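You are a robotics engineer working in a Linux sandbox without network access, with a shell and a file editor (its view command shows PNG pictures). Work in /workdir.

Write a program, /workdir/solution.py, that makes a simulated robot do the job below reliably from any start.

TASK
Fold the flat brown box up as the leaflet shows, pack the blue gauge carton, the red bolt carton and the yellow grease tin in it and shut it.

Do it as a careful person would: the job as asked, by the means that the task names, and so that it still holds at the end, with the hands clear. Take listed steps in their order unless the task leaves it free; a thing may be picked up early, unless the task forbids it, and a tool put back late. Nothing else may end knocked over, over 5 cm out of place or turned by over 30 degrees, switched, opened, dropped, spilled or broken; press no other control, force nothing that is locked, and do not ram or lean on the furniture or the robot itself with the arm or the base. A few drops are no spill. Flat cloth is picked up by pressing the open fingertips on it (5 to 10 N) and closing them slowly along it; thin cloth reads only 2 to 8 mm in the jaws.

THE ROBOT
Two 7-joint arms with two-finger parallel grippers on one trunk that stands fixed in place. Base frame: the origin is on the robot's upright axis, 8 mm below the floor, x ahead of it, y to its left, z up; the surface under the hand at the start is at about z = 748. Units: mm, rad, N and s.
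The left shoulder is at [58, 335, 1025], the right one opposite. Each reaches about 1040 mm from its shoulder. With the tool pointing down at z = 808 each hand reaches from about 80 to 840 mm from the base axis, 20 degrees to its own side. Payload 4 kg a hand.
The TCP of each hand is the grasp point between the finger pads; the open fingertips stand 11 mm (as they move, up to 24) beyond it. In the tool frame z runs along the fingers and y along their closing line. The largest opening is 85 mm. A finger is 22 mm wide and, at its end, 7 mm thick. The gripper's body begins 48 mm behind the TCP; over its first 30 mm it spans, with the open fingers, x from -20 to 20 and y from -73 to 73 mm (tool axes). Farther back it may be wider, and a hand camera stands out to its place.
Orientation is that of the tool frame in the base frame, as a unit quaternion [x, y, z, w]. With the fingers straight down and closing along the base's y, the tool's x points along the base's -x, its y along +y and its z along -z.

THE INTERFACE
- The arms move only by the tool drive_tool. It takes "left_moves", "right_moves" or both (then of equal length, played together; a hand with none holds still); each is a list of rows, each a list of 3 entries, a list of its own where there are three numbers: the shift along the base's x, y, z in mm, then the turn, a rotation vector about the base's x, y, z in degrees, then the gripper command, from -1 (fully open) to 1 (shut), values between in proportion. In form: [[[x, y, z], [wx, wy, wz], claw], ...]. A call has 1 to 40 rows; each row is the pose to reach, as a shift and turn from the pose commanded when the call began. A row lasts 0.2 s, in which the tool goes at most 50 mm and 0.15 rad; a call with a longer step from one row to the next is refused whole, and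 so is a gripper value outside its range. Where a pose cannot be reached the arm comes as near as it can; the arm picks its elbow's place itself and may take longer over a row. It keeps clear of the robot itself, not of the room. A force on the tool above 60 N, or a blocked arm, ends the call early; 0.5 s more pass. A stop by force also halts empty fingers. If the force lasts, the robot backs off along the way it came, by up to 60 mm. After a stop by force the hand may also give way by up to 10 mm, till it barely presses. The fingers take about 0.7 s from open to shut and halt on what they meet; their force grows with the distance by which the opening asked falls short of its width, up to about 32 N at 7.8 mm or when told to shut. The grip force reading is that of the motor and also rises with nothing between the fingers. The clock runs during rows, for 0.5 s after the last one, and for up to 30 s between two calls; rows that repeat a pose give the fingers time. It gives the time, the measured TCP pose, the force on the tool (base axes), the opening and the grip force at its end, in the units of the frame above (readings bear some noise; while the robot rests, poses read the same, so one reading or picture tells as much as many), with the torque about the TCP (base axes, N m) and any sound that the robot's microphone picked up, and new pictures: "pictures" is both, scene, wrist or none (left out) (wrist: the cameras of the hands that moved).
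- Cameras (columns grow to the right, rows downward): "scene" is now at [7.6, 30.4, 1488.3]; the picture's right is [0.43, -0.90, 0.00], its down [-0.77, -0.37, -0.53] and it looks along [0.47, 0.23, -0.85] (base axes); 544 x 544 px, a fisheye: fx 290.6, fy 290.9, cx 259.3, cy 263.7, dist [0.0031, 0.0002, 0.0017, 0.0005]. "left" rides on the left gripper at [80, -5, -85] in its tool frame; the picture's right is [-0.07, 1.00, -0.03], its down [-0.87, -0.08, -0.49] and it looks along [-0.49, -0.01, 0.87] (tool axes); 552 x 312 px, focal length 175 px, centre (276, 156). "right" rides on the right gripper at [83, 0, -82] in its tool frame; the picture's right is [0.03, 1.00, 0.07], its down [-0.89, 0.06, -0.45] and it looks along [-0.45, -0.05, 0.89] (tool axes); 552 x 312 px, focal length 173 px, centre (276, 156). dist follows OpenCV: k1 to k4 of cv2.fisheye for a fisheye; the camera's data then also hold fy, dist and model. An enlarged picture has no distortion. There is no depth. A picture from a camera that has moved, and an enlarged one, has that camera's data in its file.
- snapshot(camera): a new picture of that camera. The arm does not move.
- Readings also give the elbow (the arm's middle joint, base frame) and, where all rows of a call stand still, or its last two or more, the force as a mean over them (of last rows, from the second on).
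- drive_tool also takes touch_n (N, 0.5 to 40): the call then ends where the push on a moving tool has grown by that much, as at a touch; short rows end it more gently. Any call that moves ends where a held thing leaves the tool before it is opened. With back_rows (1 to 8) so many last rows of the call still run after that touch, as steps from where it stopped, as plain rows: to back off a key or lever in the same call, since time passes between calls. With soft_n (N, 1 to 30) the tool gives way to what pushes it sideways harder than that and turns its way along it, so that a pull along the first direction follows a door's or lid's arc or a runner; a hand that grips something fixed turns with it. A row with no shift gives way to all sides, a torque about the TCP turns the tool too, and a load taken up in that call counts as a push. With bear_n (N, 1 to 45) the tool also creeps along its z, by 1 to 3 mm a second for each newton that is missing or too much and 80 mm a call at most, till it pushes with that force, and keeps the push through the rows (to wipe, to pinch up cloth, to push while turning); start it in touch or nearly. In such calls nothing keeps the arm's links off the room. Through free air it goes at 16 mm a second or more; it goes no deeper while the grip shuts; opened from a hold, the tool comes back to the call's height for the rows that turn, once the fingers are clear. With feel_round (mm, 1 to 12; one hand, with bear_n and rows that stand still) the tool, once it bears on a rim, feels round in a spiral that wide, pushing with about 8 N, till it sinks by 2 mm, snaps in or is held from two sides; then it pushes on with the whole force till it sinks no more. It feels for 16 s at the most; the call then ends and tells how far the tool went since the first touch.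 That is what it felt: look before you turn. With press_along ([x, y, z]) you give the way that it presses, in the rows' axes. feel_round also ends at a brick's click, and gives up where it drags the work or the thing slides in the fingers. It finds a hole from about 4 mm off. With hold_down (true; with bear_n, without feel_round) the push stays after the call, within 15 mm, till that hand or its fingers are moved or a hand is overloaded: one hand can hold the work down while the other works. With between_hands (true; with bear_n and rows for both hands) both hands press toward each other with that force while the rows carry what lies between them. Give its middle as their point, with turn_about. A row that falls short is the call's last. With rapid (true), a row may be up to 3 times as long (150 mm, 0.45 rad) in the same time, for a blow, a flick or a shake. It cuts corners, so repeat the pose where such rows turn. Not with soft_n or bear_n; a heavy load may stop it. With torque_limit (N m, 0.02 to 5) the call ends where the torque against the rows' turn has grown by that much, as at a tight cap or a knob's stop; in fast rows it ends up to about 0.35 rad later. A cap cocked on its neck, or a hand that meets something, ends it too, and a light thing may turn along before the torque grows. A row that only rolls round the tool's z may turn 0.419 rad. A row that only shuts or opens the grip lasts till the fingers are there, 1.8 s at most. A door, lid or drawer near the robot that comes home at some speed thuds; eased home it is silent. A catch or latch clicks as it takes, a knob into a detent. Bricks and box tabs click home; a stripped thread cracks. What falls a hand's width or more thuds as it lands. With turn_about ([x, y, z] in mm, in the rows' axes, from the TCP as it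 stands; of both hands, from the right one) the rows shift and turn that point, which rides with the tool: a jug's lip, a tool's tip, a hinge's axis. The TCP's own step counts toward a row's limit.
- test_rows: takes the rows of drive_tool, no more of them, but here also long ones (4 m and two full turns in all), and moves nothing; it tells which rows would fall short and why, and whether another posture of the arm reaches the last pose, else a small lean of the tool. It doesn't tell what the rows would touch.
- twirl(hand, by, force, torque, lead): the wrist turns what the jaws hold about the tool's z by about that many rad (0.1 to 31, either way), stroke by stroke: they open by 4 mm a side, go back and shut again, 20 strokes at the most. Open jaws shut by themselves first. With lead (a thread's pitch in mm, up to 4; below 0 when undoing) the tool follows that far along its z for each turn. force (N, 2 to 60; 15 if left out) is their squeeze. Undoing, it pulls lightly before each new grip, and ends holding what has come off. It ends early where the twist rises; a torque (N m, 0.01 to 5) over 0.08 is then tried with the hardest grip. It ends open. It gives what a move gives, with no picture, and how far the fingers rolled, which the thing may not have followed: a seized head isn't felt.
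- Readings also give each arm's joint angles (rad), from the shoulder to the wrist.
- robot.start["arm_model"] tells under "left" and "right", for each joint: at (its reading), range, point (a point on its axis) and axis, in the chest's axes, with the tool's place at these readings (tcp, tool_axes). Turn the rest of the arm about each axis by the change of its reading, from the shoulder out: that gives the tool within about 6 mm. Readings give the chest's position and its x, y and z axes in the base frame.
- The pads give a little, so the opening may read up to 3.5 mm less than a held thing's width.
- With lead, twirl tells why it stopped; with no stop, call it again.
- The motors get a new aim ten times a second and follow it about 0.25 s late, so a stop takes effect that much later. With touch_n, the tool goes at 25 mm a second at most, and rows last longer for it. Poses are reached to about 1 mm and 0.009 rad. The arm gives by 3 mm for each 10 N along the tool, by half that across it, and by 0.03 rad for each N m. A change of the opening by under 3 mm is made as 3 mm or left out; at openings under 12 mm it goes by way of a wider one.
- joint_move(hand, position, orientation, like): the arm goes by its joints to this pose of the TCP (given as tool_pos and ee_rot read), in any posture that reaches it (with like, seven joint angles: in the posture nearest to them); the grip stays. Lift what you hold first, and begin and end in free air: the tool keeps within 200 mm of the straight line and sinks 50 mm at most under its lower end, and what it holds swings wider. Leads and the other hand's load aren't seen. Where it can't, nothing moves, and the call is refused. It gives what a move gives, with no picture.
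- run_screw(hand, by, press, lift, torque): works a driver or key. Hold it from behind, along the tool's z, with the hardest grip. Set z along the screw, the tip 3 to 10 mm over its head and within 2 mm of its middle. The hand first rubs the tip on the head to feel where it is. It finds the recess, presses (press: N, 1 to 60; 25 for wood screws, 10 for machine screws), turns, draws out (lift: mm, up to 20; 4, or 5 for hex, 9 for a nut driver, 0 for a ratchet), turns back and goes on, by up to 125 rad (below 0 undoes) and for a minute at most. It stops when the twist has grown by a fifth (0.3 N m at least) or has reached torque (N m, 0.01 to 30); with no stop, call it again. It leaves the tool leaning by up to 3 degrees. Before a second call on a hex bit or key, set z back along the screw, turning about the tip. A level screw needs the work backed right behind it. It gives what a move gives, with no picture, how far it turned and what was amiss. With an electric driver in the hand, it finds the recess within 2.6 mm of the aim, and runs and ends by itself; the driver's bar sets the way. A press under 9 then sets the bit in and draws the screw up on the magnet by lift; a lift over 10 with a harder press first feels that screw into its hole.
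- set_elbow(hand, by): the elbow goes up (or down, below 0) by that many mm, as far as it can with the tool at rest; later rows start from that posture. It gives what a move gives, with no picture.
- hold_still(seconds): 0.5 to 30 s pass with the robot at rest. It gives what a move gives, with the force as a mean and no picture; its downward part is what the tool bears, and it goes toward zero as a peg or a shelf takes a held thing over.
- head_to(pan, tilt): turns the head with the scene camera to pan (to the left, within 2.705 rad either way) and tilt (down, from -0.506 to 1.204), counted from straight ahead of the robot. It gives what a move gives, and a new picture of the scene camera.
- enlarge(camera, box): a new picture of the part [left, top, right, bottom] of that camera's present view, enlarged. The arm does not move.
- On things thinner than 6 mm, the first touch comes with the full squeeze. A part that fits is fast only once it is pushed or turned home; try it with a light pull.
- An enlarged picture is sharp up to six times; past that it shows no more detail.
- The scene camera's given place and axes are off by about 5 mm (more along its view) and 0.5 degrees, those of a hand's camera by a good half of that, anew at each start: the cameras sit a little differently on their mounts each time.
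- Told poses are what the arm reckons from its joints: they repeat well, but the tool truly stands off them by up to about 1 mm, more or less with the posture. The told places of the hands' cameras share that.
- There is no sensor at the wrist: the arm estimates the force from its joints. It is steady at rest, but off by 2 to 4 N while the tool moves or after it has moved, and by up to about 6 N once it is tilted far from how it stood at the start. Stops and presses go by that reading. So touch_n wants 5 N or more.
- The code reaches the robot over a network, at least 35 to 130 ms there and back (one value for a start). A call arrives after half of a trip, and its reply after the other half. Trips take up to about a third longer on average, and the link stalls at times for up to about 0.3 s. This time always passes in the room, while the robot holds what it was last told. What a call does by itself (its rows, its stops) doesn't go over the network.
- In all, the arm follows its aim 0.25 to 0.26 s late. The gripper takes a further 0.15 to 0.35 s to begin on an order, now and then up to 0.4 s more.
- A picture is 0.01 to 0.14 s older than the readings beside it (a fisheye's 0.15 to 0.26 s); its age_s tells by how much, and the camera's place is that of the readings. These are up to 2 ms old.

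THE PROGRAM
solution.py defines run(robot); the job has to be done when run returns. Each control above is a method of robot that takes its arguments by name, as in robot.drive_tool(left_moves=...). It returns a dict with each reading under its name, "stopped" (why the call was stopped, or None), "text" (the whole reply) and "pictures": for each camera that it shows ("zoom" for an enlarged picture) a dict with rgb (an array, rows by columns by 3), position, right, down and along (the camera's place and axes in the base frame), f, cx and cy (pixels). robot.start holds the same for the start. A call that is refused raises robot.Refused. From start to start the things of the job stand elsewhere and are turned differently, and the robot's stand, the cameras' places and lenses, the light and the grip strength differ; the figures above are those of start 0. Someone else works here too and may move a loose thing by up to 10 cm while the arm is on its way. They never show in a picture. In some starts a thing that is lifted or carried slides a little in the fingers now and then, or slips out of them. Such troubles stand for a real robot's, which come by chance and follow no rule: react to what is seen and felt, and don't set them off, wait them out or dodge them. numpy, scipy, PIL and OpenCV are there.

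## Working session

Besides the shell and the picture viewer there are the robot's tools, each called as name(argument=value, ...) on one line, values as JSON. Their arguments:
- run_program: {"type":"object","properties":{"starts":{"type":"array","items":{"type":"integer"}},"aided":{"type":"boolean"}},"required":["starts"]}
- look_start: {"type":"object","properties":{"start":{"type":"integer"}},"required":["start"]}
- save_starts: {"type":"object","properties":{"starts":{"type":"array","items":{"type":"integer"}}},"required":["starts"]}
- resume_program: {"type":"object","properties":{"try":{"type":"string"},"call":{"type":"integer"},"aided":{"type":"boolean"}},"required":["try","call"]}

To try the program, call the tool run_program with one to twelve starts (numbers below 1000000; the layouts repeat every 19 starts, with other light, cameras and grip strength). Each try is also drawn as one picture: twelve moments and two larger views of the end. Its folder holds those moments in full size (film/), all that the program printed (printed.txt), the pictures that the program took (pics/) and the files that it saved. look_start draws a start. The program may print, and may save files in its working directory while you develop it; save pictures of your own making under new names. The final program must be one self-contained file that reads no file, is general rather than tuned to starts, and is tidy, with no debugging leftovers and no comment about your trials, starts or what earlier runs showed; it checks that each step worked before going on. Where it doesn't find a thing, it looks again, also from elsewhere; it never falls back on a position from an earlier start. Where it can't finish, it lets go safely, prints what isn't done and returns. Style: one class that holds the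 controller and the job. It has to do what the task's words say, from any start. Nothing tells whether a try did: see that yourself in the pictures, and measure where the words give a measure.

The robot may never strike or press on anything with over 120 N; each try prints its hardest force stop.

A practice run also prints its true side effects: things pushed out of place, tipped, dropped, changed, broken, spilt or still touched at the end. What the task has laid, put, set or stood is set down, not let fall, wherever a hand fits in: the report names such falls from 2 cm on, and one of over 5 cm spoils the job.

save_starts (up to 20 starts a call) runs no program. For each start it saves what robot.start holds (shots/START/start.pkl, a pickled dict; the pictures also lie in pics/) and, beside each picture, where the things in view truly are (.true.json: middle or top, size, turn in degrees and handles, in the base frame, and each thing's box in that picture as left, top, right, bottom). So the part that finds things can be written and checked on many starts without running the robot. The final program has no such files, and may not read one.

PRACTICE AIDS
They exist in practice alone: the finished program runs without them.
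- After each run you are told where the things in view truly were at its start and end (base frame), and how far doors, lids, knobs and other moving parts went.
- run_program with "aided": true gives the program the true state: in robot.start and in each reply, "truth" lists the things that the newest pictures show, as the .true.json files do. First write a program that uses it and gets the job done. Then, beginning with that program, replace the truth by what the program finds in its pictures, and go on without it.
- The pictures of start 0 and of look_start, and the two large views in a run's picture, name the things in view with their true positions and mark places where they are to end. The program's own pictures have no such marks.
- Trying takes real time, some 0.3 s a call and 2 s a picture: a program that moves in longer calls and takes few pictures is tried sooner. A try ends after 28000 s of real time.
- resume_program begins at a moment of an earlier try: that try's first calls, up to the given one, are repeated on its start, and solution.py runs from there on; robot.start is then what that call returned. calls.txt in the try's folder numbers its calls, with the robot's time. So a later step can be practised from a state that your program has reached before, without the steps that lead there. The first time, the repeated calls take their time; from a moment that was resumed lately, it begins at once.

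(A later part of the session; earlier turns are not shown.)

```bash
cd /workdir && cat src/p0_head.py src/p1_move.py
```

```text
"""Fold the flat mailer box as its leaflet shows, pack the three articles and shut it.

Motions are planned in the box frame: the origin lies on the bench under the middle of the
box's floor, X points across the box away from the robot, Y toward the lid and Z up.
Lengths are in mm, angles in degrees.
"""
import re
from contextlib import suppress

import cv2
import numpy as np
from scipy.spatial.distance import cdist
from scipy.spatial.transform import Rotation

# The blank: board thickness, places of the creases and heights of the panels.
BOARD = 3.0
SIDE_X, WING_X, EAR_Y, END_Y = 81.3, 77.2, 68.2, 71.6
WALL, RIM, INNER, LID, FLAP, WING = 47.1, 6.8, 44.5, 132.8, 37.5, 37.8
LID_Y = END_Y + WALL
FLAP_Y = LID_Y + LID
INNER_Y = -(END_Y + WALL + RIM)
SIDES = {"far": 1, "near": -1}
ENDS = {"back": 1, "front": -1}


def strip(half0, y0, half1, y1):
    return np.array([(-half0, y0), (half0, y0), (half1, y1), (-half1, y1)])


# Each panel: its parent, and its outline on the flat blank, beginning with its crease.
PANELS = {
    "floor": (None, strip(SIDE_X, -END_Y, SIDE_X, END_Y)),
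    "front wall": ("floor", strip(82, -END_Y, 82, -LID_Y)),
    "wall top": ("front wall", strip(78.5, -LID_Y, 78.5, INNER_Y)),
    "inner wall": ("wall top", strip(78.5, INNER_Y, 76, INNER_Y - INNER)),
    "back wall": ("floor", strip(81, END_Y, 81, LID_Y)),
    "lid": ("back wall", strip(WING_X, LID_Y, WING_X, FLAP_Y)),
    "flap": ("lid", strip(72, FLAP_Y, 60, FLAP_Y + FLAP)),
}
for _side, _sign in SIDES.items():
    for _name, _parent, _outline in (
        ("side", "floor", [(SIDE_X, -EAR_Y), (SIDE_X, EAR_Y), (128.3, EAR_Y), (128.3, -EAR_Y)]),
        ("front ear", f"{_side} side", [(84, -EAR_Y), (126, -EAR_Y), (126, -108), (116, -127), (84, -127)]),
        ("back ear", f"{_side} side", [(84, EAR_Y), (126, EAR_Y), (126, 103), (116, 122), (84, 122)]),
        ("wing", "lid", [(WING_X, 244), (WING_X, 125), (89, 130), (99, 140), (115, 167), (115, 229)]),
    ):
        PANELS[f"{_side} {_name}"] = (_parent, np.array(_outline) * (_sign, 1))

# Each article: the direction in which its colour stands out from the bench, as weights of
# log(R/G) and log(G/B), how far it does so at least, and its rough length and width.
ARTICLES = {
    "blue gauge carton": ((-0.6, -0.8), 0.30, (70, 45)),
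    "red bolt carton": ((1.0, -0.5), 0.45, (56, 37)),
    "yellow grease tin": ((-0.5, 1.0), 0.50, (47, 47)),
}
ARTICLE_HEIGHT = 20.0
# Where each goes in the tray (X, Y), and the hand's azimuth there.
SLOTS = {"blue gauge carton": (-32, 14, -90), "red bolt carton": (35, 26, 0), "yellow grease tin": (32, -25, -90)}

SHOULDERS = {"left": np.array([58.0, 335.0, 1025.0]), "right": np.array([58.0, -335.0, 1025.0])}
REST_POSTURE = [0.0, 0.15, 0.0, 1.9, 0.0, 1.1, 0.0]  # elbow up, wrist unwound (rad)
WORK_AREA = np.array([520.0, 0.0, 745.0])  # roughly the middle of the bench within reach


def polar(radius, angle):
    return radius * np.array([np.cos(np.radians(angle)), np.sin(np.radians(angle))])


def heading(vector):
    return np.degrees(np.arctan2(vector[1], vector[0]))


def wrap(angle, period=360):
    return (angle + period / 2) % period - period / 2


def turn(angle, axis=(0, 0, 1)):
    return cv2.Rodrigues(np.radians(angle) * np.array(axis, float))[0]


def attitude(azimuth, lean=0.0, toward=0.0):
    """Fingers down, the hand's camera at the azimuth, the wrist leaning toward another one."""
    return turn(lean, (*polar(1, toward + 90), 0)) @ turn(azimuth) @ np.diag([1.0, -1.0, -1.0])


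def tip_length(opening):
    """How far the fingertips stand beyond the TCP; they swing out as the jaws close."""
    return 57.15 * np.sqrt(1 - (opening / 114.3 - 0.094) ** 2) - 32.4


class BoxPacker:
    """Controller and job. A step that cannot be done raises RuntimeError."""

    def __init__(self, robot):
        self.robot = robot
        self.reading = robot.start
        self.aim = {hand: self.measured(hand) for hand in SHOULDERS}
        self.opening = {hand: min(self.reading[f"{hand}_gripper_width"], 85) for hand in SHOULDERS}
        self.sounds = []
        self.holder = None  # the hand that is holding the box down
        self.load = None  # what must not leave the fingers just now
        self.scene = None  # the scene camera's whole picture
        self.scene_error = (np.eye(3), np.zeros(3))  # turn and shift that set that camera right
        self.hand_error = {hand: np.zeros(3) for hand in SHOULDERS}  # hand cameras' shifts, tool axes

        self.pose = np.append(WORK_AREA, 0.0)  # the box frame's origin and yaw
        self.mirror = 1.0
        self.folds = dict.fromkeys(PANELS, 0.0)
        self.lying = "floor"  # the panel that lies on the bench
        self.lid_hand, self.front_hand = "left", "right"
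        self.packed = []

    # ------------------------------------------------------------------ moving
    # A waypoint is (point midway between the fingertips, attitude, opening), in the box frame.

    def call(self, control, **arguments):
        reply = getattr(self.robot, control)(**arguments)
        if "left_tool_pos" in reply:
            self.reading = reply
        for heard in re.findall(r"heard: (.*)", reply["text"]):
            self.sounds += re.findall(r"\w+", heard)
        return reply

    def measured(self, hand):
        return np.array(self.reading[f"{hand}_tool_pos"]), Rotation.from_quat(self.reading[f"{hand}_ee_rot"]).as_matrix()

    def tool_pose(self, waypoint):
        point, rotation, opening = waypoint
        rotation = self.axes() @ rotation @ np.diag([1, self.mirror, 1])
        return self.to_base(point) - rotation[:, 2] * tip_length(opening), rotation

    def waypoint(self, pose, opening):
        position, rotation = pose
        point = self.to_box(position + rotation[:, 2] * tip_length(opening))
        return point, self.axes().T @ rotation @ np.diag([1, self.mirror, 1]), opening

    def here(self, hand, shift=(0, 0, 0), opening=None):
        """The waypoint last commanded, shifted or with another opening."""
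        point, rotation, present = self.waypoint(self.aim[hand], self.opening[hand])
        return point + shift, rotation, present if opening is None else opening

    def tip(self, hand):
        """Where the fingertips really are."""
        return self.waypoint(self.measured(hand), self.opening[hand])[0]

    def rows(self, ways, speed):
        """The hands' ways cut into steps of one row each, so that they pass their waypoints together."""
        rows = {hand: [self.here(hand)] for hand in ways}
        for goals in zip(*ways.values()):
            legs = [(own, *own[-1], goal[0] - own[-1][0], Rotation.from_matrix(goal[1] @ own[-1][1].T).as_rotvec(), goal[2])
                    for own, goal in zip(rows.values(), goals)]
            count = 1 + int(max(max(np.linalg.norm(shift) / min(0.2 * speed, 34), np.linalg.norm(swing) / 0.14)
                                for *_, shift, swing, _ in legs))
            for own, point, rotation, opening, shift, swing, final in legs:
                own += [(point + part * shift, Rotation.from_rotvec(part * swing).as_matrix() @ rotation,
                         opening + part * (final - opening)) for part in np.arange(1, count + 1) / count]
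        return {hand: own[1:] for hand, own in rows.items()}

    def drive(self, ways, speed, **options):
        """Moves one or both hands through waypoints; tells whether an asked-for touch ended it."""
        rows = self.rows(ways, speed)
        for _ in range(10):
            if not all(rows.values()):
                break
            moves, last = {}, {}
            for hand, own in rows.items():
                poses = [self.tool_pose(row) for row in own[:40]]
                position, rotation = self.aim[hand]
                moves[f"{hand}_moves"] = [
                    [(p - position).tolist(), Rotation.from_matrix(r @ rotation.T).as_rotvec(degrees=True).tolist(),
                     float(np.clip(1 - row[2] / 42.5, -1, 1))] for (p, r), row in zip(poses, own)]
                last[hand] = poses[-1]
            reply = self.call("drive_tool", **moves, **options)
            stop, stop_row = reply["stopped"], re.search(r"stopped in row (\d+)", reply["text"])
            done = int(stop_row[1]) if stop_row else 40
            for hand, own in rows.items():
                adrift = "bear_n" in options or "out of reach" in reply["text"]
                self.aim[hand] = self.measured(hand) if adrift else last[hand]
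                self.opening[hand] = own[:done][-1][2]
                del own[:done]
            if stop:
                self.aim = {hand: self.measured(hand) for hand in SHOULDERS}
            if stop and "as much as was asked" in stop:
                return True
            if stop and (self.load or "left the tool" not in stop):
                raise RuntimeError(f"the arm was stopped: {stop}")
            if stop:
                rows = self.rows(rows, 1.2 * speed)
        return False

    def move(self, hand, way, speed=120, **options):
        return self.drive({hand: way}, speed, **options)

    def touch(self, hand, way, force=6):
        return self.move(hand, way, 8, touch_n=force)

    def wait(self, seconds):
        self.call("hold_still", seconds=seconds)

    def fly(self, hand, goal, height=110):
        """Up, across at a safe height and down; the wrist turns the way round that its joint allows."""
        def lean_and_twist(pose, likely):
            up = -pose[1][:, 2]
            axis = np.cross((0, 0, 1), up)
            lean = axis / max(np.linalg.norm(axis), 1e-9) * np.arccos(min(up[2], 1))
            likely += heading(pose[0] - SHOULDERS[hand])
            return np.append(lean, likely + wrap(heading(Rotation.from_rotvec(-lean).apply(pose[1][:, 0])) - likely))

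        wound = np.degrees(self.reading[f"{hand}_joint angles"][6]) * (-1 if hand == "left" else 1)
        first, final = lean_and_twist(self.aim[hand], wound), lean_and_twist(self.tool_pose(goal), 0)
        start, rotation, opening = self.here(hand)
        start, end = (np.append(point[:2], max(point[2], height)) for point in (start, goal[0]))
        count = int(abs(final[3] - first[3]) / 7.5 + np.linalg.norm(final[:3] - first[:3]) / 0.2) + 2
        way = [(start, rotation, opening)]
        for point, state in zip(np.linspace(start, end, count)[1:], np.linspace(first, final, count)[1:]):
            rotation = Rotation.from_rotvec(state[:3]).as_matrix() @ attitude(state[3])
            way.append((point, self.waypoint((point, rotation), 0)[1], goal[2]))
        self.move(hand, way + [goal], 170)
        if np.linalg.norm(self.tip(hand) - goal[0]) > 1.5:
            self.aim[hand] = self.measured(hand)
            self.move(hand, [goal], 50)
        if np.linalg.norm(self.tip(hand) - goal[0]) > 6:
            raise RuntimeError(f"the {hand} hand did not get to its place")

    def park(self, hand):
        """Takes a hand up and to its own side, out of the scene camera's view."""
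        if hand == self.holder:
            self.release_hold()
        elif self.opening[hand] < self.reading[f"{hand}_gripper_width"] - 1.5:
            self.move(hand, [self.here(hand, opening=min(self.reading[f"{hand}_gripper_width"] + 15, 85))] * 4)
        spot = np.array([400, 1.1 * SHOULDERS[hand][1], self.pose[2] + 245])
        if np.linalg.norm(self.aim[hand][0] - spot) > 30:
            self.fly(hand, self.waypoint((spot, attitude(0)), self.opening[hand]), 190)
        if np.abs(np.subtract(self.reading[f"{hand}_joint angles"], REST_POSTURE)).max() > 0.7:
            with suppress(self.robot.Refused):
                self.call("joint_move", hand=hand, position=spot.tolist(), orientation=[1, 0, 0, 0], like=REST_POSTURE)
            self.aim[hand] = self.measured(hand)

    def park_both(self):
        for hand in sorted(SHOULDERS, key=lambda hand: hand == self.holder):
            self.park(hand)

    def hold(self, hand, y, rotation, height=110):
        """Holds the box down with shut fingertips on its middle line, until released."""
        self.fly(hand, ((0, y, 13), rotation, 0), height)
        self.holder = hand
        self.move(hand, [self.here(hand)] * 8, bear_n=35, hold_down=True, press_along=[0, 0, -1])

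    def release_hold(self):
        hand, self.holder = self.holder, None
        self.move(hand, [self.here(hand, (0, 0, 30))], 50)
        self.aim[hand] = self.measured(hand)
```

```bash
cd /workdir && cat src/p2_see.py
```

```text
    # ------------------------------------------------------------------ pictures

    @staticmethod
    def project(view, points):
        """Array column and row at which a picture shows points of the base frame."""
        offset = points - view["position"]
        x, y, z = (offset @ np.array(view[axis]) for axis in ("right", "down", "along"))
        if view.get("model") == "fisheye":
            radius = np.maximum(np.hypot(x, y), 1e-9)
            angle = np.arctan2(radius, z)
            scale = angle * np.polyval([*view["dist"][::-1], 1], angle ** 2) / radius
        else:
            scale = 1 / np.maximum(z, 1.0)
        return np.stack([view["cx"] + view["f"] * x * scale, view["cy"] + view["f"] * y * scale], -1) - 0.5

    def sample(self, view, layer, points):
        """Values of one of a view's layers at points of the base frame."""
        pixels = self.project(view, points).astype(np.float32)
        if pixels.ndim == 2:
            return cv2.remap(layer, pixels[None], None, cv2.INTER_LINEAR)[0]
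        return cv2.remap(layer, pixels, None, cv2.INTER_LINEAR)

    @staticmethod
    def plane(middle, half, step):
        """A level grid of points; its rows run along the base's x, its columns along y."""
        x, y = np.mgrid[-half[0]:half[0] + step / 2:step, -half[1]:half[1] + step / 2:step]
        return np.stack([x, y, np.zeros_like(x)], -1) + middle

    def study(self, picture):
        """A view: the picture with its colours against the bench's, its board and its edges."""
        view = dict(picture, position=np.array(picture["position"], float))
        red, green, blue = cv2.split(np.log(cv2.GaussianBlur(np.float32(picture["rgb"]), (0, 0), 0.7) + 6))
        tone = cv2.merge([red - green, green - blue, green])
        pale = cv2.resize(tone, None, fx=0.125, fy=0.125, interpolation=cv2.INTER_AREA).reshape(-1, 3)
        pale = pale[(pale[:, 2] > np.percentile(pale[:, 2], 85) - 0.5) & (np.abs(pale[:, 1] - 0.14) < 0.3)]
        if len(pale):  # the bench is the least red of the pale things in view
            tone -= np.median(pale[pale[:, 0] <= np.percentile(pale[:, 0], 35)], 0)
        view["tone"] = tone
        warmth = tone[..., 0] + tone[..., 1]
        view["board"] = np.clip((warmth - 0.1) / 0.16, 0, 1) * (tone[..., 0] < 0.5) * (tone[..., 1] < 0.55)
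        view["bench"] = np.float32((warmth < 0.14) & (np.abs(tone[..., 0] - tone[..., 1]) < 0.09) & (tone[..., 2] > -0.6))
        close = cv2.dilate(view["board"], np.ones((7, 7)))
        tensor = 0
        for layer in (green, warmth):
            gx, gy = (cv2.Sobel(layer, -1, *order, scale=1 / 8) for order in ((1, 0), (0, 1)))
            tensor = tensor + cv2.merge([gx * gx, 2 * gx * gy, gy * gy])
        tensor *= (close / (tensor[..., 0] + tensor[..., 2] + 0.06 ** 2))[..., None]
        view["edges"] = {blur: cv2.GaussianBlur(tensor, (0, 0), blur) for blur in (4, 1.3)}
        return view

    def look(self, point=None, half=85):
        """An enlarged view from the scene camera round a point of the base frame, or of the box."""
        point = self.to_base((0, 55, 20)) if point is None else point
        u, v = np.clip(self.project(self.scene, point), half, self.scene["rgb"].shape[0] - half)
        box = [int(edge) for edge in (u - half, v - half, u + half, v + half)]
        picture = self.call("enlarge", camera="scene", box=box)["pictures"]["zoom"]
        rotation, shift = self.scene_error
        data = {key: rotation @ picture[key] for key in ("position", "right", "down", "along")}
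        return self.study({**picture, **data, "position": data["position"] + shift})

    def look_from(self, hand):
        picture = self.call("snapshot", camera=hand)["pictures"][hand]
        return self.study({**picture, "position": picture["position"] + self.measured(hand)[1] @ self.hand_error[hand]})

    # ------------------------------------------------------------------ seeing the box

    def axes(self, yaw=None):
        """The box frame's axes; it is left-handed where the lid lies to the robot's right."""
        return turn(self.pose[3] if yaw is None else yaw) @ np.diag([self.mirror, 1.0, 1.0])

    def to_base(self, points, pose=None):
        pose = self.pose if pose is None else pose
        return np.asarray(points, float) @ self.axes(pose[3]).T + pose[:3]

    def to_box(self, points):
        return (points - self.pose[:3]) @ self.axes()

    def panels(self, folds):
        """Outlines of the panels' middle planes in the box frame, at the given fold angles."""
        frames = {None: np.eye(4)}
        for name, (parent, outline) in PANELS.items():
            crease = outline[1] - outline[0]
            axis = np.append(crease / np.linalg.norm(crease), 0)
            axis *= np.sign(np.cross(axis, np.append(outline[2] - outline[1], 0))[2])
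            hinge = np.eye(4)
            hinge[:3, :3] = turn(folds[name], axis)
            hinge[:3, 3] = (np.eye(3) - hinge[:3, :3]) @ np.append(outline[0], BOARD / 2)
            frames[name] = frames[parent] @ hinge
        level = np.linalg.inv(frames[self.lying])
        return {name: np.array([(x, y, BOARD / 2, 1) for x, y in outline]) @ (level @ frames[name])[:3].T
                for name, (_, outline) in PANELS.items()}

    def unhidden(self, view, panels, points):
        """Which points of the box frame no panel hides from the camera."""
        rays = self.to_box(view["position"]) - points
        rays /= np.linalg.norm(rays, axis=1, keepdims=True)
        seen = np.ones(len(points), bool)
        for corners in panels.values():
            along = corners[1] - corners[0]
            normal = np.cross(along, corners[2] - corners[1])
            frame = np.array([v / np.linalg.norm(v) for v in (along, np.cross(normal, along), normal)])
            start, step, flat = (points - corners[0]) @ frame.T, rays @ frame.T, (corners - corners[0]) @ frame.T
            distance = -start[:, 2] / (step[:, 2] + 1e-9)
            hit = (start + distance[:, None] * step)[:, :2]
            seen &= ~((distance > BOARD) & (hit > flat.min(0)[:2]).all(1) & (hit < flat.max(0)[:2]).all(1))
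        return seen

    def edge_pieces(self, view, folds, names):
        """Both ends of short pieces of the named panels' edges that the camera can see."""
        panels, pieces = self.panels(folds), []
        for name in names:
            for a, b in zip(panels[name][1:], np.roll(panels[name], -1, 0)[1:]):
                line = np.linspace(a, b, int(np.linalg.norm(b - a) / 4) + 2)
                pieces.append(np.stack([line[:-1], line[1:]], 1))
        pieces = np.concatenate(pieces)
        return pieces[self.unhidden(view, panels, pieces.mean(1))]

    def edge_support(self, view, pieces, pose, blur=1.3):
        """For each piece, from 0 to 1, how clearly the picture has an edge along it."""
        if not len(pieces):
            return np.zeros(0)
        ends = self.to_base(pieces, pose)
        dx, dy = np.diff(self.project(view, ends), axis=1)[:, 0].T
        across = np.stack([dy * dy, -dx * dy, dx * dx], 1) / (dx * dx + dy * dy + 0.3)[:, None]
        return (self.sample(view, view["edges"][blur], ends.mean(1)) * across).sum(1)

    def fit_pose(self, view, pose, free=(0, 1, 3)):
        """The pose near the given one whose edges match the view best, and how well they do."""
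        pieces = self.edge_pieces(view, self.folds, PANELS)
        sight = pose[:3] - view["position"]
        steps = np.array([(1, 0, 0, 0), (0, 1, 0, 0), (*(sight / 250), 0), (0, 0, 0, 0.3)])[list(free)]
        moves = (np.indices([3] * len(free)).reshape(len(free), -1).T - 1) @ steps
        for blur, size in ((4, 4), (4, 1.5), (1.3, 1), (1.3, 0.25)):
            for _ in range(12):
                scores = [self.edge_support(view, pieces, pose + size * move, blur).mean() for move in moves]
                if max(scores) <= scores[len(moves) // 2]:
                    break
                pose = pose + size * moves[np.argmax(scores)]
        return pose, max(scores)

    def search_box(self, view, middle, reach, yaws):
        """Poses within reach of the middle at which the box's silhouette fits the board's colour."""
        step, half, found = 4, 340, []
        board = self.sample(view, view["board"], self.plane(middle, np.add(reach, half), step))
        eye = view["position"] - middle
        outlines = self.panels(self.folds).values()
        for yaw in yaws:
            shape = np.zeros((2 * half // step + 1,) * 2, np.float32)
            for corners in outlines:
                corners = corners @ self.axes(yaw).T
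                corners = eye + (corners - eye) * (eye[2] / (eye[2] - corners[:, 2:]))
                cv2.fillConvexPoly(shape, np.int32((corners[:, 1::-1] + half) / step + 0.5), 1)
            inside = cv2.erode(shape, np.ones((3, 3)))
            outside = cv2.dilate(shape, np.ones((9, 9))) - shape
            score = cv2.matchTemplate(board, inside / inside.sum() - outside / outside.sum(), cv2.TM_CCORR)
            shift = np.array(np.unravel_index(score.argmax(), score.shape)) * step - reach
            found.append((score.max(), np.array([*(middle + (*shift, 0)), yaw])))
        return [pose for _, pose in sorted(found, key=lambda entry: -entry[0])]

    def track(self):
        """Looks where the box is now, in case it slid or was moved, and returns the view."""
        view = self.look()
        rival = self.search_box(view, self.pose[:3], (120, 120), self.pose[3] + np.arange(-40, 41, 4))[0]
        (pose, match), (other, other_match) = self.fit_pose(view, self.pose), self.fit_pose(view, rival)
        self.pose = other if other_match > 1.1 * match else pose
        return view

    def agreement(self, view, folds):
        """How much of the view's edges and board the box explains at these fold angles."""
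        pieces = self.edge_pieces(view, folds, PANELS)
        pixel_size = np.linalg.norm(self.pose[:3] - view["position"]) / view["f"]
        places = self.project(view, self.to_base(pieces.mean(1))) * pixel_size
        crowding = np.clip(1 - cdist(places, places) / 6, 0, None).sum(1) / 6
        edges = ((self.edge_support(view, pieces, self.pose) - 0.12) / crowding).sum()
        shape = np.zeros(view["board"].shape, np.uint8)
        for corners in self.panels(folds).values():
            cv2.fillConvexPoly(shape, np.int32(self.project(view, self.to_base(corners)) + 0.5), 1)
        return edges + 0.04 * pixel_size ** 2 * (view["board"][shape > 0] - view["bench"][shape > 0]).sum()

    def fit_fold(self, view, name):
        """Measures one panel's fold angle, and keeps it."""
        def best(angles):
            return max(angles, key=lambda angle: self.agreement(view, {**self.folds, name: angle}))

        rough = best(range(0, 113, 4))
        self.folds[name] = best(range(max(rough - 3, 0), rough + 4))
        return self.folds[name]

    # ------------------------------------------------------------------ seeing the bench

    def find_article(self, view, name, level=0.0):
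        """Middle (base frame), length, width and heading of an article that stands at that level."""
        weights, threshold, size = ARTICLES[name]
        colour = view["tone"][..., :2] @ np.float32(weights) * (view["tone"][..., 2] > -2.2)
        mask = cv2.morphologyEx(np.uint8(colour > threshold), cv2.MORPH_OPEN, np.ones((2, 2)))
        gap = 2 * int(5 * view["f"] / np.linalg.norm(self.pose[:3] - view["position"])) + 1
        mask = cv2.morphologyEx(mask, cv2.MORPH_CLOSE, np.ones((gap, gap)))
        lowest = 14 if name.endswith("tin") else 2  # only the tin's lid is coloured
        found = []
        for contour in cv2.findContours(mask, cv2.RETR_EXTERNAL, cv2.CHAIN_APPROX_SIMPLE)[0]:
            if cv2.contourArea(contour) < 60 or contour.min() < 2 or (contour >= np.flip(mask.shape) - 2).any():
                continue
            pixels = (cv2.convexHull(contour)[:, 0] - (view["cx"], view["cy"])) / view["f"]
            rays = pixels @ np.array([view["right"], view["down"]]) + view["along"]
            top, foot = (np.float32(view["position"] + rays / rays[:, 2:] * (z - view["position"][2]))[:, :2].copy()
                         for z in self.pose[2] + level + np.array([ARTICLE_HEIGHT, lowest]))
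            area, footprint = cv2.intersectConvexConvex(top, foot)
            if area > 0.45 * size[0] * size[1]:
                middle, sides, angle = cv2.minAreaRect(footprint)
                misfit = np.abs(np.log(np.sort(sides)[::-1] / size)).max()
                found.append((misfit, {"middle": np.array([*middle, self.pose[2] + level]), "length": max(sides),
                                       "width": min(sides), "heading": angle + 90 * (sides[1] > sides[0])}))
        misfit, article = min(found, key=lambda entry: entry[0], default=(1, None))
        return article if misfit < 0.25 else None

    def choose_place(self, view):
        """The pose for the flat blank that suits the arms and leaves the fingers room round it."""
        step, half = 4, np.array([440, 600])
        grid = self.plane((*WORK_AREA[:2], self.pose[2]), half, step)
        tone = cv2.medianBlur(self.sample(view, view["tone"], grid), 3)
        count, patches = cv2.connectedComponents(np.uint8(self.sample(view, view["bench"], grid) > 0.6), connectivity=4)
        brightness = np.bincount(patches.ravel(), tone[..., 2].ravel(), count) / np.bincount(patches.ravel(), None, count)
        bare = np.uint8((brightness > -0.3)[patches] & (patches > 0))  # the room's floor is darker
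        for corners in self.panels(self.folds).values():
            cv2.fillConvexPoly(bare, np.int32((self.to_base(corners) - grid[0, 0])[:, 1::-1] / step + 0.5), 1)
        bare = cv2.morphologyEx(bare, cv2.MORPH_CLOSE, np.ones((9, 9)))  # bridges painted lines
        things = np.uint8(np.any([tone[..., :2] @ weights > limit for weights, limit, _ in ARTICLES.values()], 0))
        things = cv2.morphologyEx(things, cv2.MORPH_CLOSE, np.ones((3, 3)))
        things = cv2.morphologyEx(things, cv2.MORPH_OPEN, cv2.getStructuringElement(cv2.MORPH_ELLIPSE, (9, 9)))
        crowded = np.clip(1 - cv2.distanceTransform(1 - things, cv2.DIST_L2, 3) * step / 25, 0, 1)
        unsupported = np.clip(1 - cv2.distanceTransform(bare, cv2.DIST_L2, 3) * step / 25, 0, 1)
        unsupported *= np.where(tone[..., 0] + tone[..., 1] > 0.25, 0.3, 1)  # wood beside the bench

        blank = np.concatenate([np.linspace(outline, np.roll(outline, 1, 0), 3, endpoint=False).reshape(-1, 2)
                                for _, outline in PANELS.values()])
        fingertips = [(0, -185), (0, 300)] + [(s * x, y) for s in (1, -1) for x, y in ((143, 25), (130, 205))]
        hands = fingertips + [(0, y) for y in (-210, -235, -255, 325, 345)]
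        x, y = np.mgrid[380:600:8, -160:161:8].reshape(2, -1)
        square = self.pose[3] - wrap(self.pose[3], 180)
        options = []
        for slant in range(-16, 17, 4):
            def placed(points):
                return np.array(points) @ self.axes(square + slant)[:2, :2].T + np.stack([x, y], 1)[:, None]

            def under(layer, points):
                cells = np.clip(np.int32((placed(points) - grid[0, 0, :2]) / step + 0.5), 0, np.array(layer.shape) - 1)
                return layer[cells[..., 0], cells[..., 1]]

            stretch = np.linalg.norm(placed([(-113, 205), (126, 30)]) - SHOULDERS[self.lid_hand][:2], axis=2)
            cost = (3 * under(crowded, blank).max(1) + 2 * under(crowded, hands).sum(1)
                    + 10 * under(unsupported, blank).mean(1) + 2 * under(unsupported, fingertips).sum(1)
                    + np.abs(stretch - np.clip(stretch, 255, 705)).sum(1) / 8
                    + ((x - 450) / 110) ** 2 + ((y + 10 * self.mirror) / 130) ** 2 + (slant / 18) ** 2)
            options.append((cost.min(), x[cost.argmin()], y[cost.argmin()], self.pose[2], square + slant))
        return np.array(min(options)[1:])
```

```bash
cd /workdir && cat src/p3_fold.py
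```

```text
    # ------------------------------------------------------------------ getting ready

    def ensure(self, what, action, done, tries=3):
        """Does an action, again if need be, until a check shows that it has worked."""
        for attempt in range(tries):
            try:
                action(attempt)
            except RuntimeError as trouble:
                print(f"{what}: {trouble}")
            if done():
                return
            print(f"{what}: not yet done")
        raise RuntimeError(f"could not {what}")

    def find_blank(self):
        self.park_both()
        for sideways in (0, 300, -300):
            middle = WORK_AREA + (0, sideways, 0)
            self.scene = self.call("head_to", pan=float(np.arctan2(middle[1], middle[0])), tilt=0.98)["pictures"]["scene"]
            view = self.look(middle, 150)
            guesses = self.search_box(view, middle, (240, 320), np.arange(0, 360, 4))[:3]
            pose, match = max((self.fit_pose(view, guess) for guess in guesses), key=lambda fit: fit[1])
            if match > 0.18:
                self.pose = pose
                self.pose = self.fit_pose(self.look(), pose, (0, 1, 2, 3))[0]
                if np.cos(np.radians(pose[3])) < 0:
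                    self.mirror, self.lid_hand, self.front_hand = -1.0, "right", "left"
                return view
        raise RuntimeError("the flat box is not to be seen")

    def feel_bench(self, hand):
        self.fly(hand, ((0, 0, 35), attitude(0), 0), 190)
        if not self.move(hand, [((0, 0, -30), attitude(0), 0)], 12, touch_n=6):
            raise RuntimeError("the blank was not felt")
        self.pose[2] += self.tip(hand)[2] - BOARD + 0.4

    def lay_out(self):
        """Takes the blank by its near side and slides it to where both hands can work on it."""
        goal = self.choose_place(self.find_blank())
        end = -1 if self.mirror * wrap(self.pose[3], 180) > 0 else 1
        hand, holder = (self.lid_hand, self.front_hand)[::end]
        self.feel_bench(hand)
        self.calibrate(hand)
        goal[2] = self.pose[2]

        def slide(attempt):
            self.hold(holder, -25 * end, attitude(0, 40, -90 * end))
            self.track()
            self.pinch(hand, self.pry(hand, "near side", (-SIDE_X, 30 * end), 180, 90 * end, WALL, attempt), WALL, 82, 70)
            if not self.has_board(hand):
                raise RuntimeError("the side is not between the fingers")
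            self.park(holder)
            swing, pivot = self.mirror * wrap(goal[3] - self.pose[3]), np.array([0, 60, 0])
            shift = self.to_box(self.to_base(pivot, goal)) - pivot
            point, rotation, _ = self.here(hand)
            self.move(hand, [(pivot + part * shift + turn(part * swing) @ (point - pivot), turn(part * swing) @ rotation, 0)
                             for part in np.linspace(0, 1, 16)], 25, touch_n=20)
            self.pose = goal.copy()
            self.hold(holder, -25 * end, attitude(0, 40, -90 * end))
            self.move(hand, [self.here(hand, opening=60)] * 5)

        def arrived():
            self.park_both()
            self.fit_fold(self.track(), "near side")
            return np.linalg.norm((self.pose - goal)[:2]) < 15 and abs(wrap(self.pose[3] - goal[3])) < 5

        self.ensure("slide the blank into place", slide, arrived, 4)
        self.calibrate(holder)

    def calibrate(self, hand):
        """Sets the cameras right on the blank: a hand camera's error cancels between opposite views."""
        fits = []
        for azimuth in (0, 180):
            self.fly(hand, ((0, 50, 190), attitude(azimuth), 85), 190)
            fits.append((self.fit_pose(self.look_from(hand), self.pose, (0, 1, 2, 3))[0], self.measured(hand)[1]))
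        self.park(hand)
        self.pose[[0, 1, 3]] = (fits[0][0] + fits[1][0])[[0, 1, 3]] / 2
        self.hand_error[hand] += fits[0][1].T @ (self.pose - fits[0][0])[:3]
        self.scene_error = np.eye(3), np.zeros(3)
        view = self.look()
        guess = self.search_box(view, self.pose[:3], (40, 40), [self.pose[3]])[0]
        seen = self.fit_pose(view, guess, (0, 1, 2, 3))[0]
        rotation = turn(self.pose[3] - seen[3])
        self.scene_error = rotation, self.pose[:3] - rotation @ seen[:3]

    # ------------------------------------------------------------------ folding

    @staticmethod
    def across(crease, outward, azimuth):
        """A maker of waypoints in the upright plane across a crease.

        It takes a point as (outward from the crease, up), the wrist's outward lean and the opening.
        The outer finger's pad is put at that point, or else the place so far inward from that pad.
        """
        def at(point, lean, opening, inward=0.0):
            out, up = np.asarray(point) - polar(opening / 2 - inward, -lean)
            return np.append(crease + polar(out, outward), up), attitude(azimuth, lean, outward), opening
        return at

    def pry(self, hand, name, crease, outward, azimuth, length, attempt):
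        """Lifts a flat panel by pressing a pad on its cut edge, so that it stays a finger's way open.

        A first, firm lift leaves the edge just off the bench, where the pad then takes it easily.
        Returns the waypoint maker for the crease as it was felt.
        """
        at = seen = self.across(np.array(crease, float), outward, azimuth)
        if self.folds[name] > 18:
            self.fly(hand, at((length + 12, 25), 3.5, 85))
            return at

        def arc(radius, angle):
            return at(polar(radius, angle) + (0, level), 3.5, 85)

        self.fly(hand, at((length - 20, 25), 3.5, 85))
        self.move(hand, [at((length + 10, 20), 3.5, 85)], 80)
        for squeeze, top in ((10 + 3 * attempt, 30), (5, 60)):
            self.move(hand, [at((length + 8, 3), 3.5, 85)], 50)
            self.touch(hand, [at((length + 8, -4), 3.5, 85)], 5)
            level = np.clip((self.tip(hand) - at((0, 0), 3.5, 85)[0])[2] - 0.5, -2.5, 1)
            if not self.touch(hand, [arc(length + 6, 0), arc(length - 12, 0)]):
                raise RuntimeError("the panel's edge was not felt")
            error = (self.tip(hand) - seen((length, 0), 3.5, 85)[0])[:2] @ polar(1, outward)
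            at = self.across(crease + polar(np.clip(error, -6, 3), outward), outward, azimuth)
            self.move(hand, [arc(length - squeeze, angle) for angle in [0, 0, *range(0, top, 5)] + [top] * 6], 25)
            self.move(hand, [arc(length + extra, part * top) for extra, part in ((-4, 0.83), (0, 0.67), (5, 0.47), (10, 0.37))], 50)
        return at

    def push_over(self, hand, at, length, angle, lean, opening, lap=10):
        """Gets a pad behind a panel that stands open, lapping its edge, and pushes it to an angle."""
        low = 3 + lean / 8

        def pushing(to):
            edge = polar(length, to) + polar(BOARD / 2, to - 90) + (0, BOARD / 2)
            out, up = edge - polar(lap, max(to, 90 - lean))
            return at((out, max(up, low)), lean, opening)

        self.move(hand, [at((length + 11, low), lean, opening)] * 3 + [at((length - 3, low), lean, opening)], 50)
        self.move(hand, [pushing(to) for to in [*range(32, angle, 8), angle]], 40)
        return pushing

    def pinch(self, hand, at, length, angle, opening):
        """Takes a panel that stands open between the fingers, at an angle to the bench."""
        self.push_over(hand, at, length, angle, 90 - angle, opening, 20)
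        self.move(hand, [at(polar(length - 20, angle) + (0, BOARD / 2), 90 - angle, 0)] * 5, 25)

    def has_board(self, hand):
        return 1.5 < self.reading[f"{hand}_gripper_width"] < 5

    def crease(self, hand, at, length, angle, lean, opening, seconds):
        """Folds a panel that stands open over to an angle, holds it there and lets it spring back."""
        pushing = self.push_over(hand, at, length, angle, lean, opening)
        if seconds:
            self.wait(seconds)
        self.move(hand, [pushing(to) for to in range(angle - 25, int(0.4 * angle), -15)]
                  + [at((85 - 0.4 * angle, 80), 5, opening)], 100)

    def fold_panel(self, name, crease, outward, length, angle):
        """Folds a side or wing far enough over that it springs back to about upright."""
        hand = self.lid_hand

        def fold(attempt):
            self.crease(hand, self.pry(hand, name, crease, outward, 90, length, attempt), length, angle, 5, 70, 15)

        self.ensure(f"fold the {name}", fold, lambda: self.is_folded(name, hand), 4)

    def is_folded(self, name, hand):
        self.park(hand)
        return self.fit_fold(self.track(), name) >= 62

    def fold_ear(self, side, end):
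        """Sweeps an ear inward with the shut fingers, past square."""
        hand, name = self.lid_hand if end == "back" else self.front_hand, f"{side} {end} ear"

        def sweep(_):
            way = [((SIDES[side] * (86 - 42 * sin + 15 * cos), ENDS[end] * (EAR_Y + 42 * cos + 13 * sin), 24), attitude(0), 0)
                   for cos, sin in (polar(1, angle) for angle in range(-20, 141, 10))]
            self.fly(hand, way[0], 80)
            self.move(hand, way, 60)
            self.wait(5)
            self.move(hand, way[:7:-2], 100)

        self.ensure(f"fold the {name} in", sweep, lambda: self.is_folded(name, hand))

    def raise_sides(self):
        self.hold(self.front_hand, -25, attitude(0, 40, -90))
        self.track()
        for side, sign in SIDES.items():
            self.fold_panel(f"{side} side", (sign * SIDE_X, 30), 90 - 90 * sign, WALL, 146)

    def fold_ears(self):
        for side in SIDES:
            self.fold_ear(side, "back")
        self.park(self.front_hand)
        self.track()
        self.hold(self.lid_hand, 50, attitude(0, 30, 90))
        self.track()
        for side in SIDES:
            self.fold_ear(side, "front")

    def curl_front(self, attempt):
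        """Creases the front wall's top edge, holding the narrow rim and the inner wall flat in the jaws."""
        hand, at = self.front_hand, self.across(np.array([0, -END_Y]), -90, 0)

        def holding(front, top, opening=0, clear=3.5):
            point = polar(WALL, front) + polar(clear, front + top) + (0, BOARD / 2)
            return at(point, 90 - front - top, opening, opening / 2)

        self.pry(hand, "front wall", (0, INNER_Y), -90, 0, INNER, attempt)
        self.push_over(hand, at, WALL + RIM + INNER - 1, 78, 10, 40, 18)
        self.move(hand, [holding(70, 20, 12)] + [holding(70, 20)] * 5, 30)
        if not self.has_board(hand):
            raise RuntimeError("the inner wall is not between the fingers")
        self.move(hand, [holding(70 - 55 * part, 20 + 86 * part) for part in np.linspace(0, 1, 16)], 25)
        self.wait(8)
        self.move(hand, [holding(24, 84), holding(33, 62)] + [holding(33, 62, 30)] * 4 + [holding(33, 62, 30, 70)], 50)
        self.folds.update({"front wall": 31, "wall top": 51, "inner wall": 11})

    def roll_front(self):
        """The outer finger stands the front wall up while the inner one rolls the rest over the ears."""
        hand, at = self.front_hand, self.across(np.array([50, -END_Y]), -90, 0)
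        way = [at((out, up), lean, opening) for out, up, lean, opening in (
            (100, 22, 40, 50), (60, 30, 40, 50), (25, 33, 40, 50), (12, 36, 40, 50), (3, 38, 40, 50), (3, 26, 40, 50), (3, 26, 30, 45),
            (3, 26, 20, 41), (3, 25, 10, 37), (3, 24, 0, 32), (2, 17, 0, 22), (1.5, 14, 0, 14))]
        self.fly(hand, way[0])
        self.move(hand, way[:3], 40)
        for waypoint in way[3:]:
            self.move(hand, [waypoint], 20)
        for height in (16, 10, 16, 10, 16):
            self.move(hand, [at((8.6, height), 0, 24)] * 3 + [at((1.6, height), 0, 10)] * 12, 30)
            if 8 < self.reading[f"{hand}_gripper_width"] < 11.2:
                return
        raise RuntimeError("the inner wall does not lie against the front wall")

    def lock_front(self):
        """While the front hand keeps the double wall together, the other presses its tabs home."""
        hand, rotation = self.lid_hand, attitude(90, 12, 180)
        self.release_hold()
        self.fly(hand, ((-60, 30, 90), rotation, 0), 90)
        self.move(hand, [((-60, -67, 62), rotation, 0)])
        self.touch(hand, [((-60, -67, 44), rotation, 0)])
        for depth in (6, 4, 3, 3):
            self.move(hand, [self.here(hand, (0, 0, -depth))], 10)
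            if self.sounds.count("click") >= 2:
                break
        self.move(hand, [((-60, -67, 62), rotation, 0), ((-60, 30, 90), rotation, 0)])

    def fold_front(self):
        def fold(attempt):
            if not self.holder:
                self.hold(self.lid_hand, 50, attitude(0, 30, 90))
            self.track()
            if not self.folds["wall top"]:
                self.curl_front(attempt)
            self.sounds = []
            self.folds["inner wall"] = 55
            self.roll_front()
            self.lock_front()

        def locked():
            self.set_jaws(self.front_hand, 30, 30)
            self.park_both()
            clicked = self.sounds.count("click") >= 2
            if clicked:
                self.folds.update({name: 90 for name in PANELS if "front" in name or "side" in name})
                self.folds.update({"wall top": 82, "inner wall": 98})
            return self.fit_fold(self.track(), "front wall") > 78 and clicked

        self.ensure("lock the front wall", fold, locked, 4)
        self.folds["front wall"] = 90

    def raise_back(self):
        """Pulls the back wall up by the flap, then lays the lid down again, which tips the tray up."""
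        hand = self.lid_hand

        def carrying(back, lid, flap):
            out, up = polar(WALL, back) + polar(LID, back + lid) + polar(FLAP - 20, flap)
            return (0, END_Y + out, up + BOARD / 2), attitude(0, 90 - flap, 90), 0

        def take_flap(attempt):
            self.pinch(hand, self.pry(hand, "flap", (0, FLAP_Y), 90, 0, FLAP, attempt), FLAP, 60, 25)

        self.park(hand)
        self.track()
        self.hold(self.front_hand, 10, attitude(-90, 27, -90))
        self.track()
        self.ensure("take the lid by its flap", take_flap, lambda: self.has_board(hand))
        self.move(hand, [carrying(back, min(back, 15), max(60, back + 12)) for back in range(0, 91, 6)], 80)
        self.wait(8)
        self.move(hand, [carrying(back, max(0, back - 66) / 2, max(60, back + 12)) for back in range(84, 47, -6)], 80)
        self.release_hold()
        self.move(self.front_hand, [self.here(self.front_hand, shift) for shift in ((0, -10, 40), (0, -70, 140))])
        self.move(hand, [carrying(back, 0, 60) for back in range(42, -1, -6)], 80)
        if not self.has_board(hand):
            raise RuntimeError("the flap slipped out of the fingers")
        self.folds.update({"back wall": 35, "lid": 7, "flap": 45})
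        self.lying = "lid"

    def fold_lid_parts(self):
        """The flap is creased only lightly: its spring is what keeps the lid shut."""
        hand, holder = self.lid_hand, self.front_hand
        self.hold(holder, 150, attitude(0, 30, -90), 170)
        self.move(hand, [self.here(hand, opening=20)])
        self.crease(hand, self.across(np.array([0, FLAP_Y]), 90, 0), FLAP, 100, 15, 40, 0)
        self.park(hand)
        self.track()
        for side, sign in SIDES.items():
            self.fold_panel(f"{side} wing", (sign * WING_X, 205), 90 - 90 * sign, WING, 162)
        self.holder = None
        rotation = self.here(holder)[1]
        self.move(holder, [((0, *(polar(78, angle) + (END_Y, 8))), rotation, 0) for angle in range(0, 71, 10)]
                  + [((0, 90, 170), rotation, 0)], 40)
        self.aim[holder] = self.measured(holder)
        self.lying = "floor"
        self.park(holder)
```

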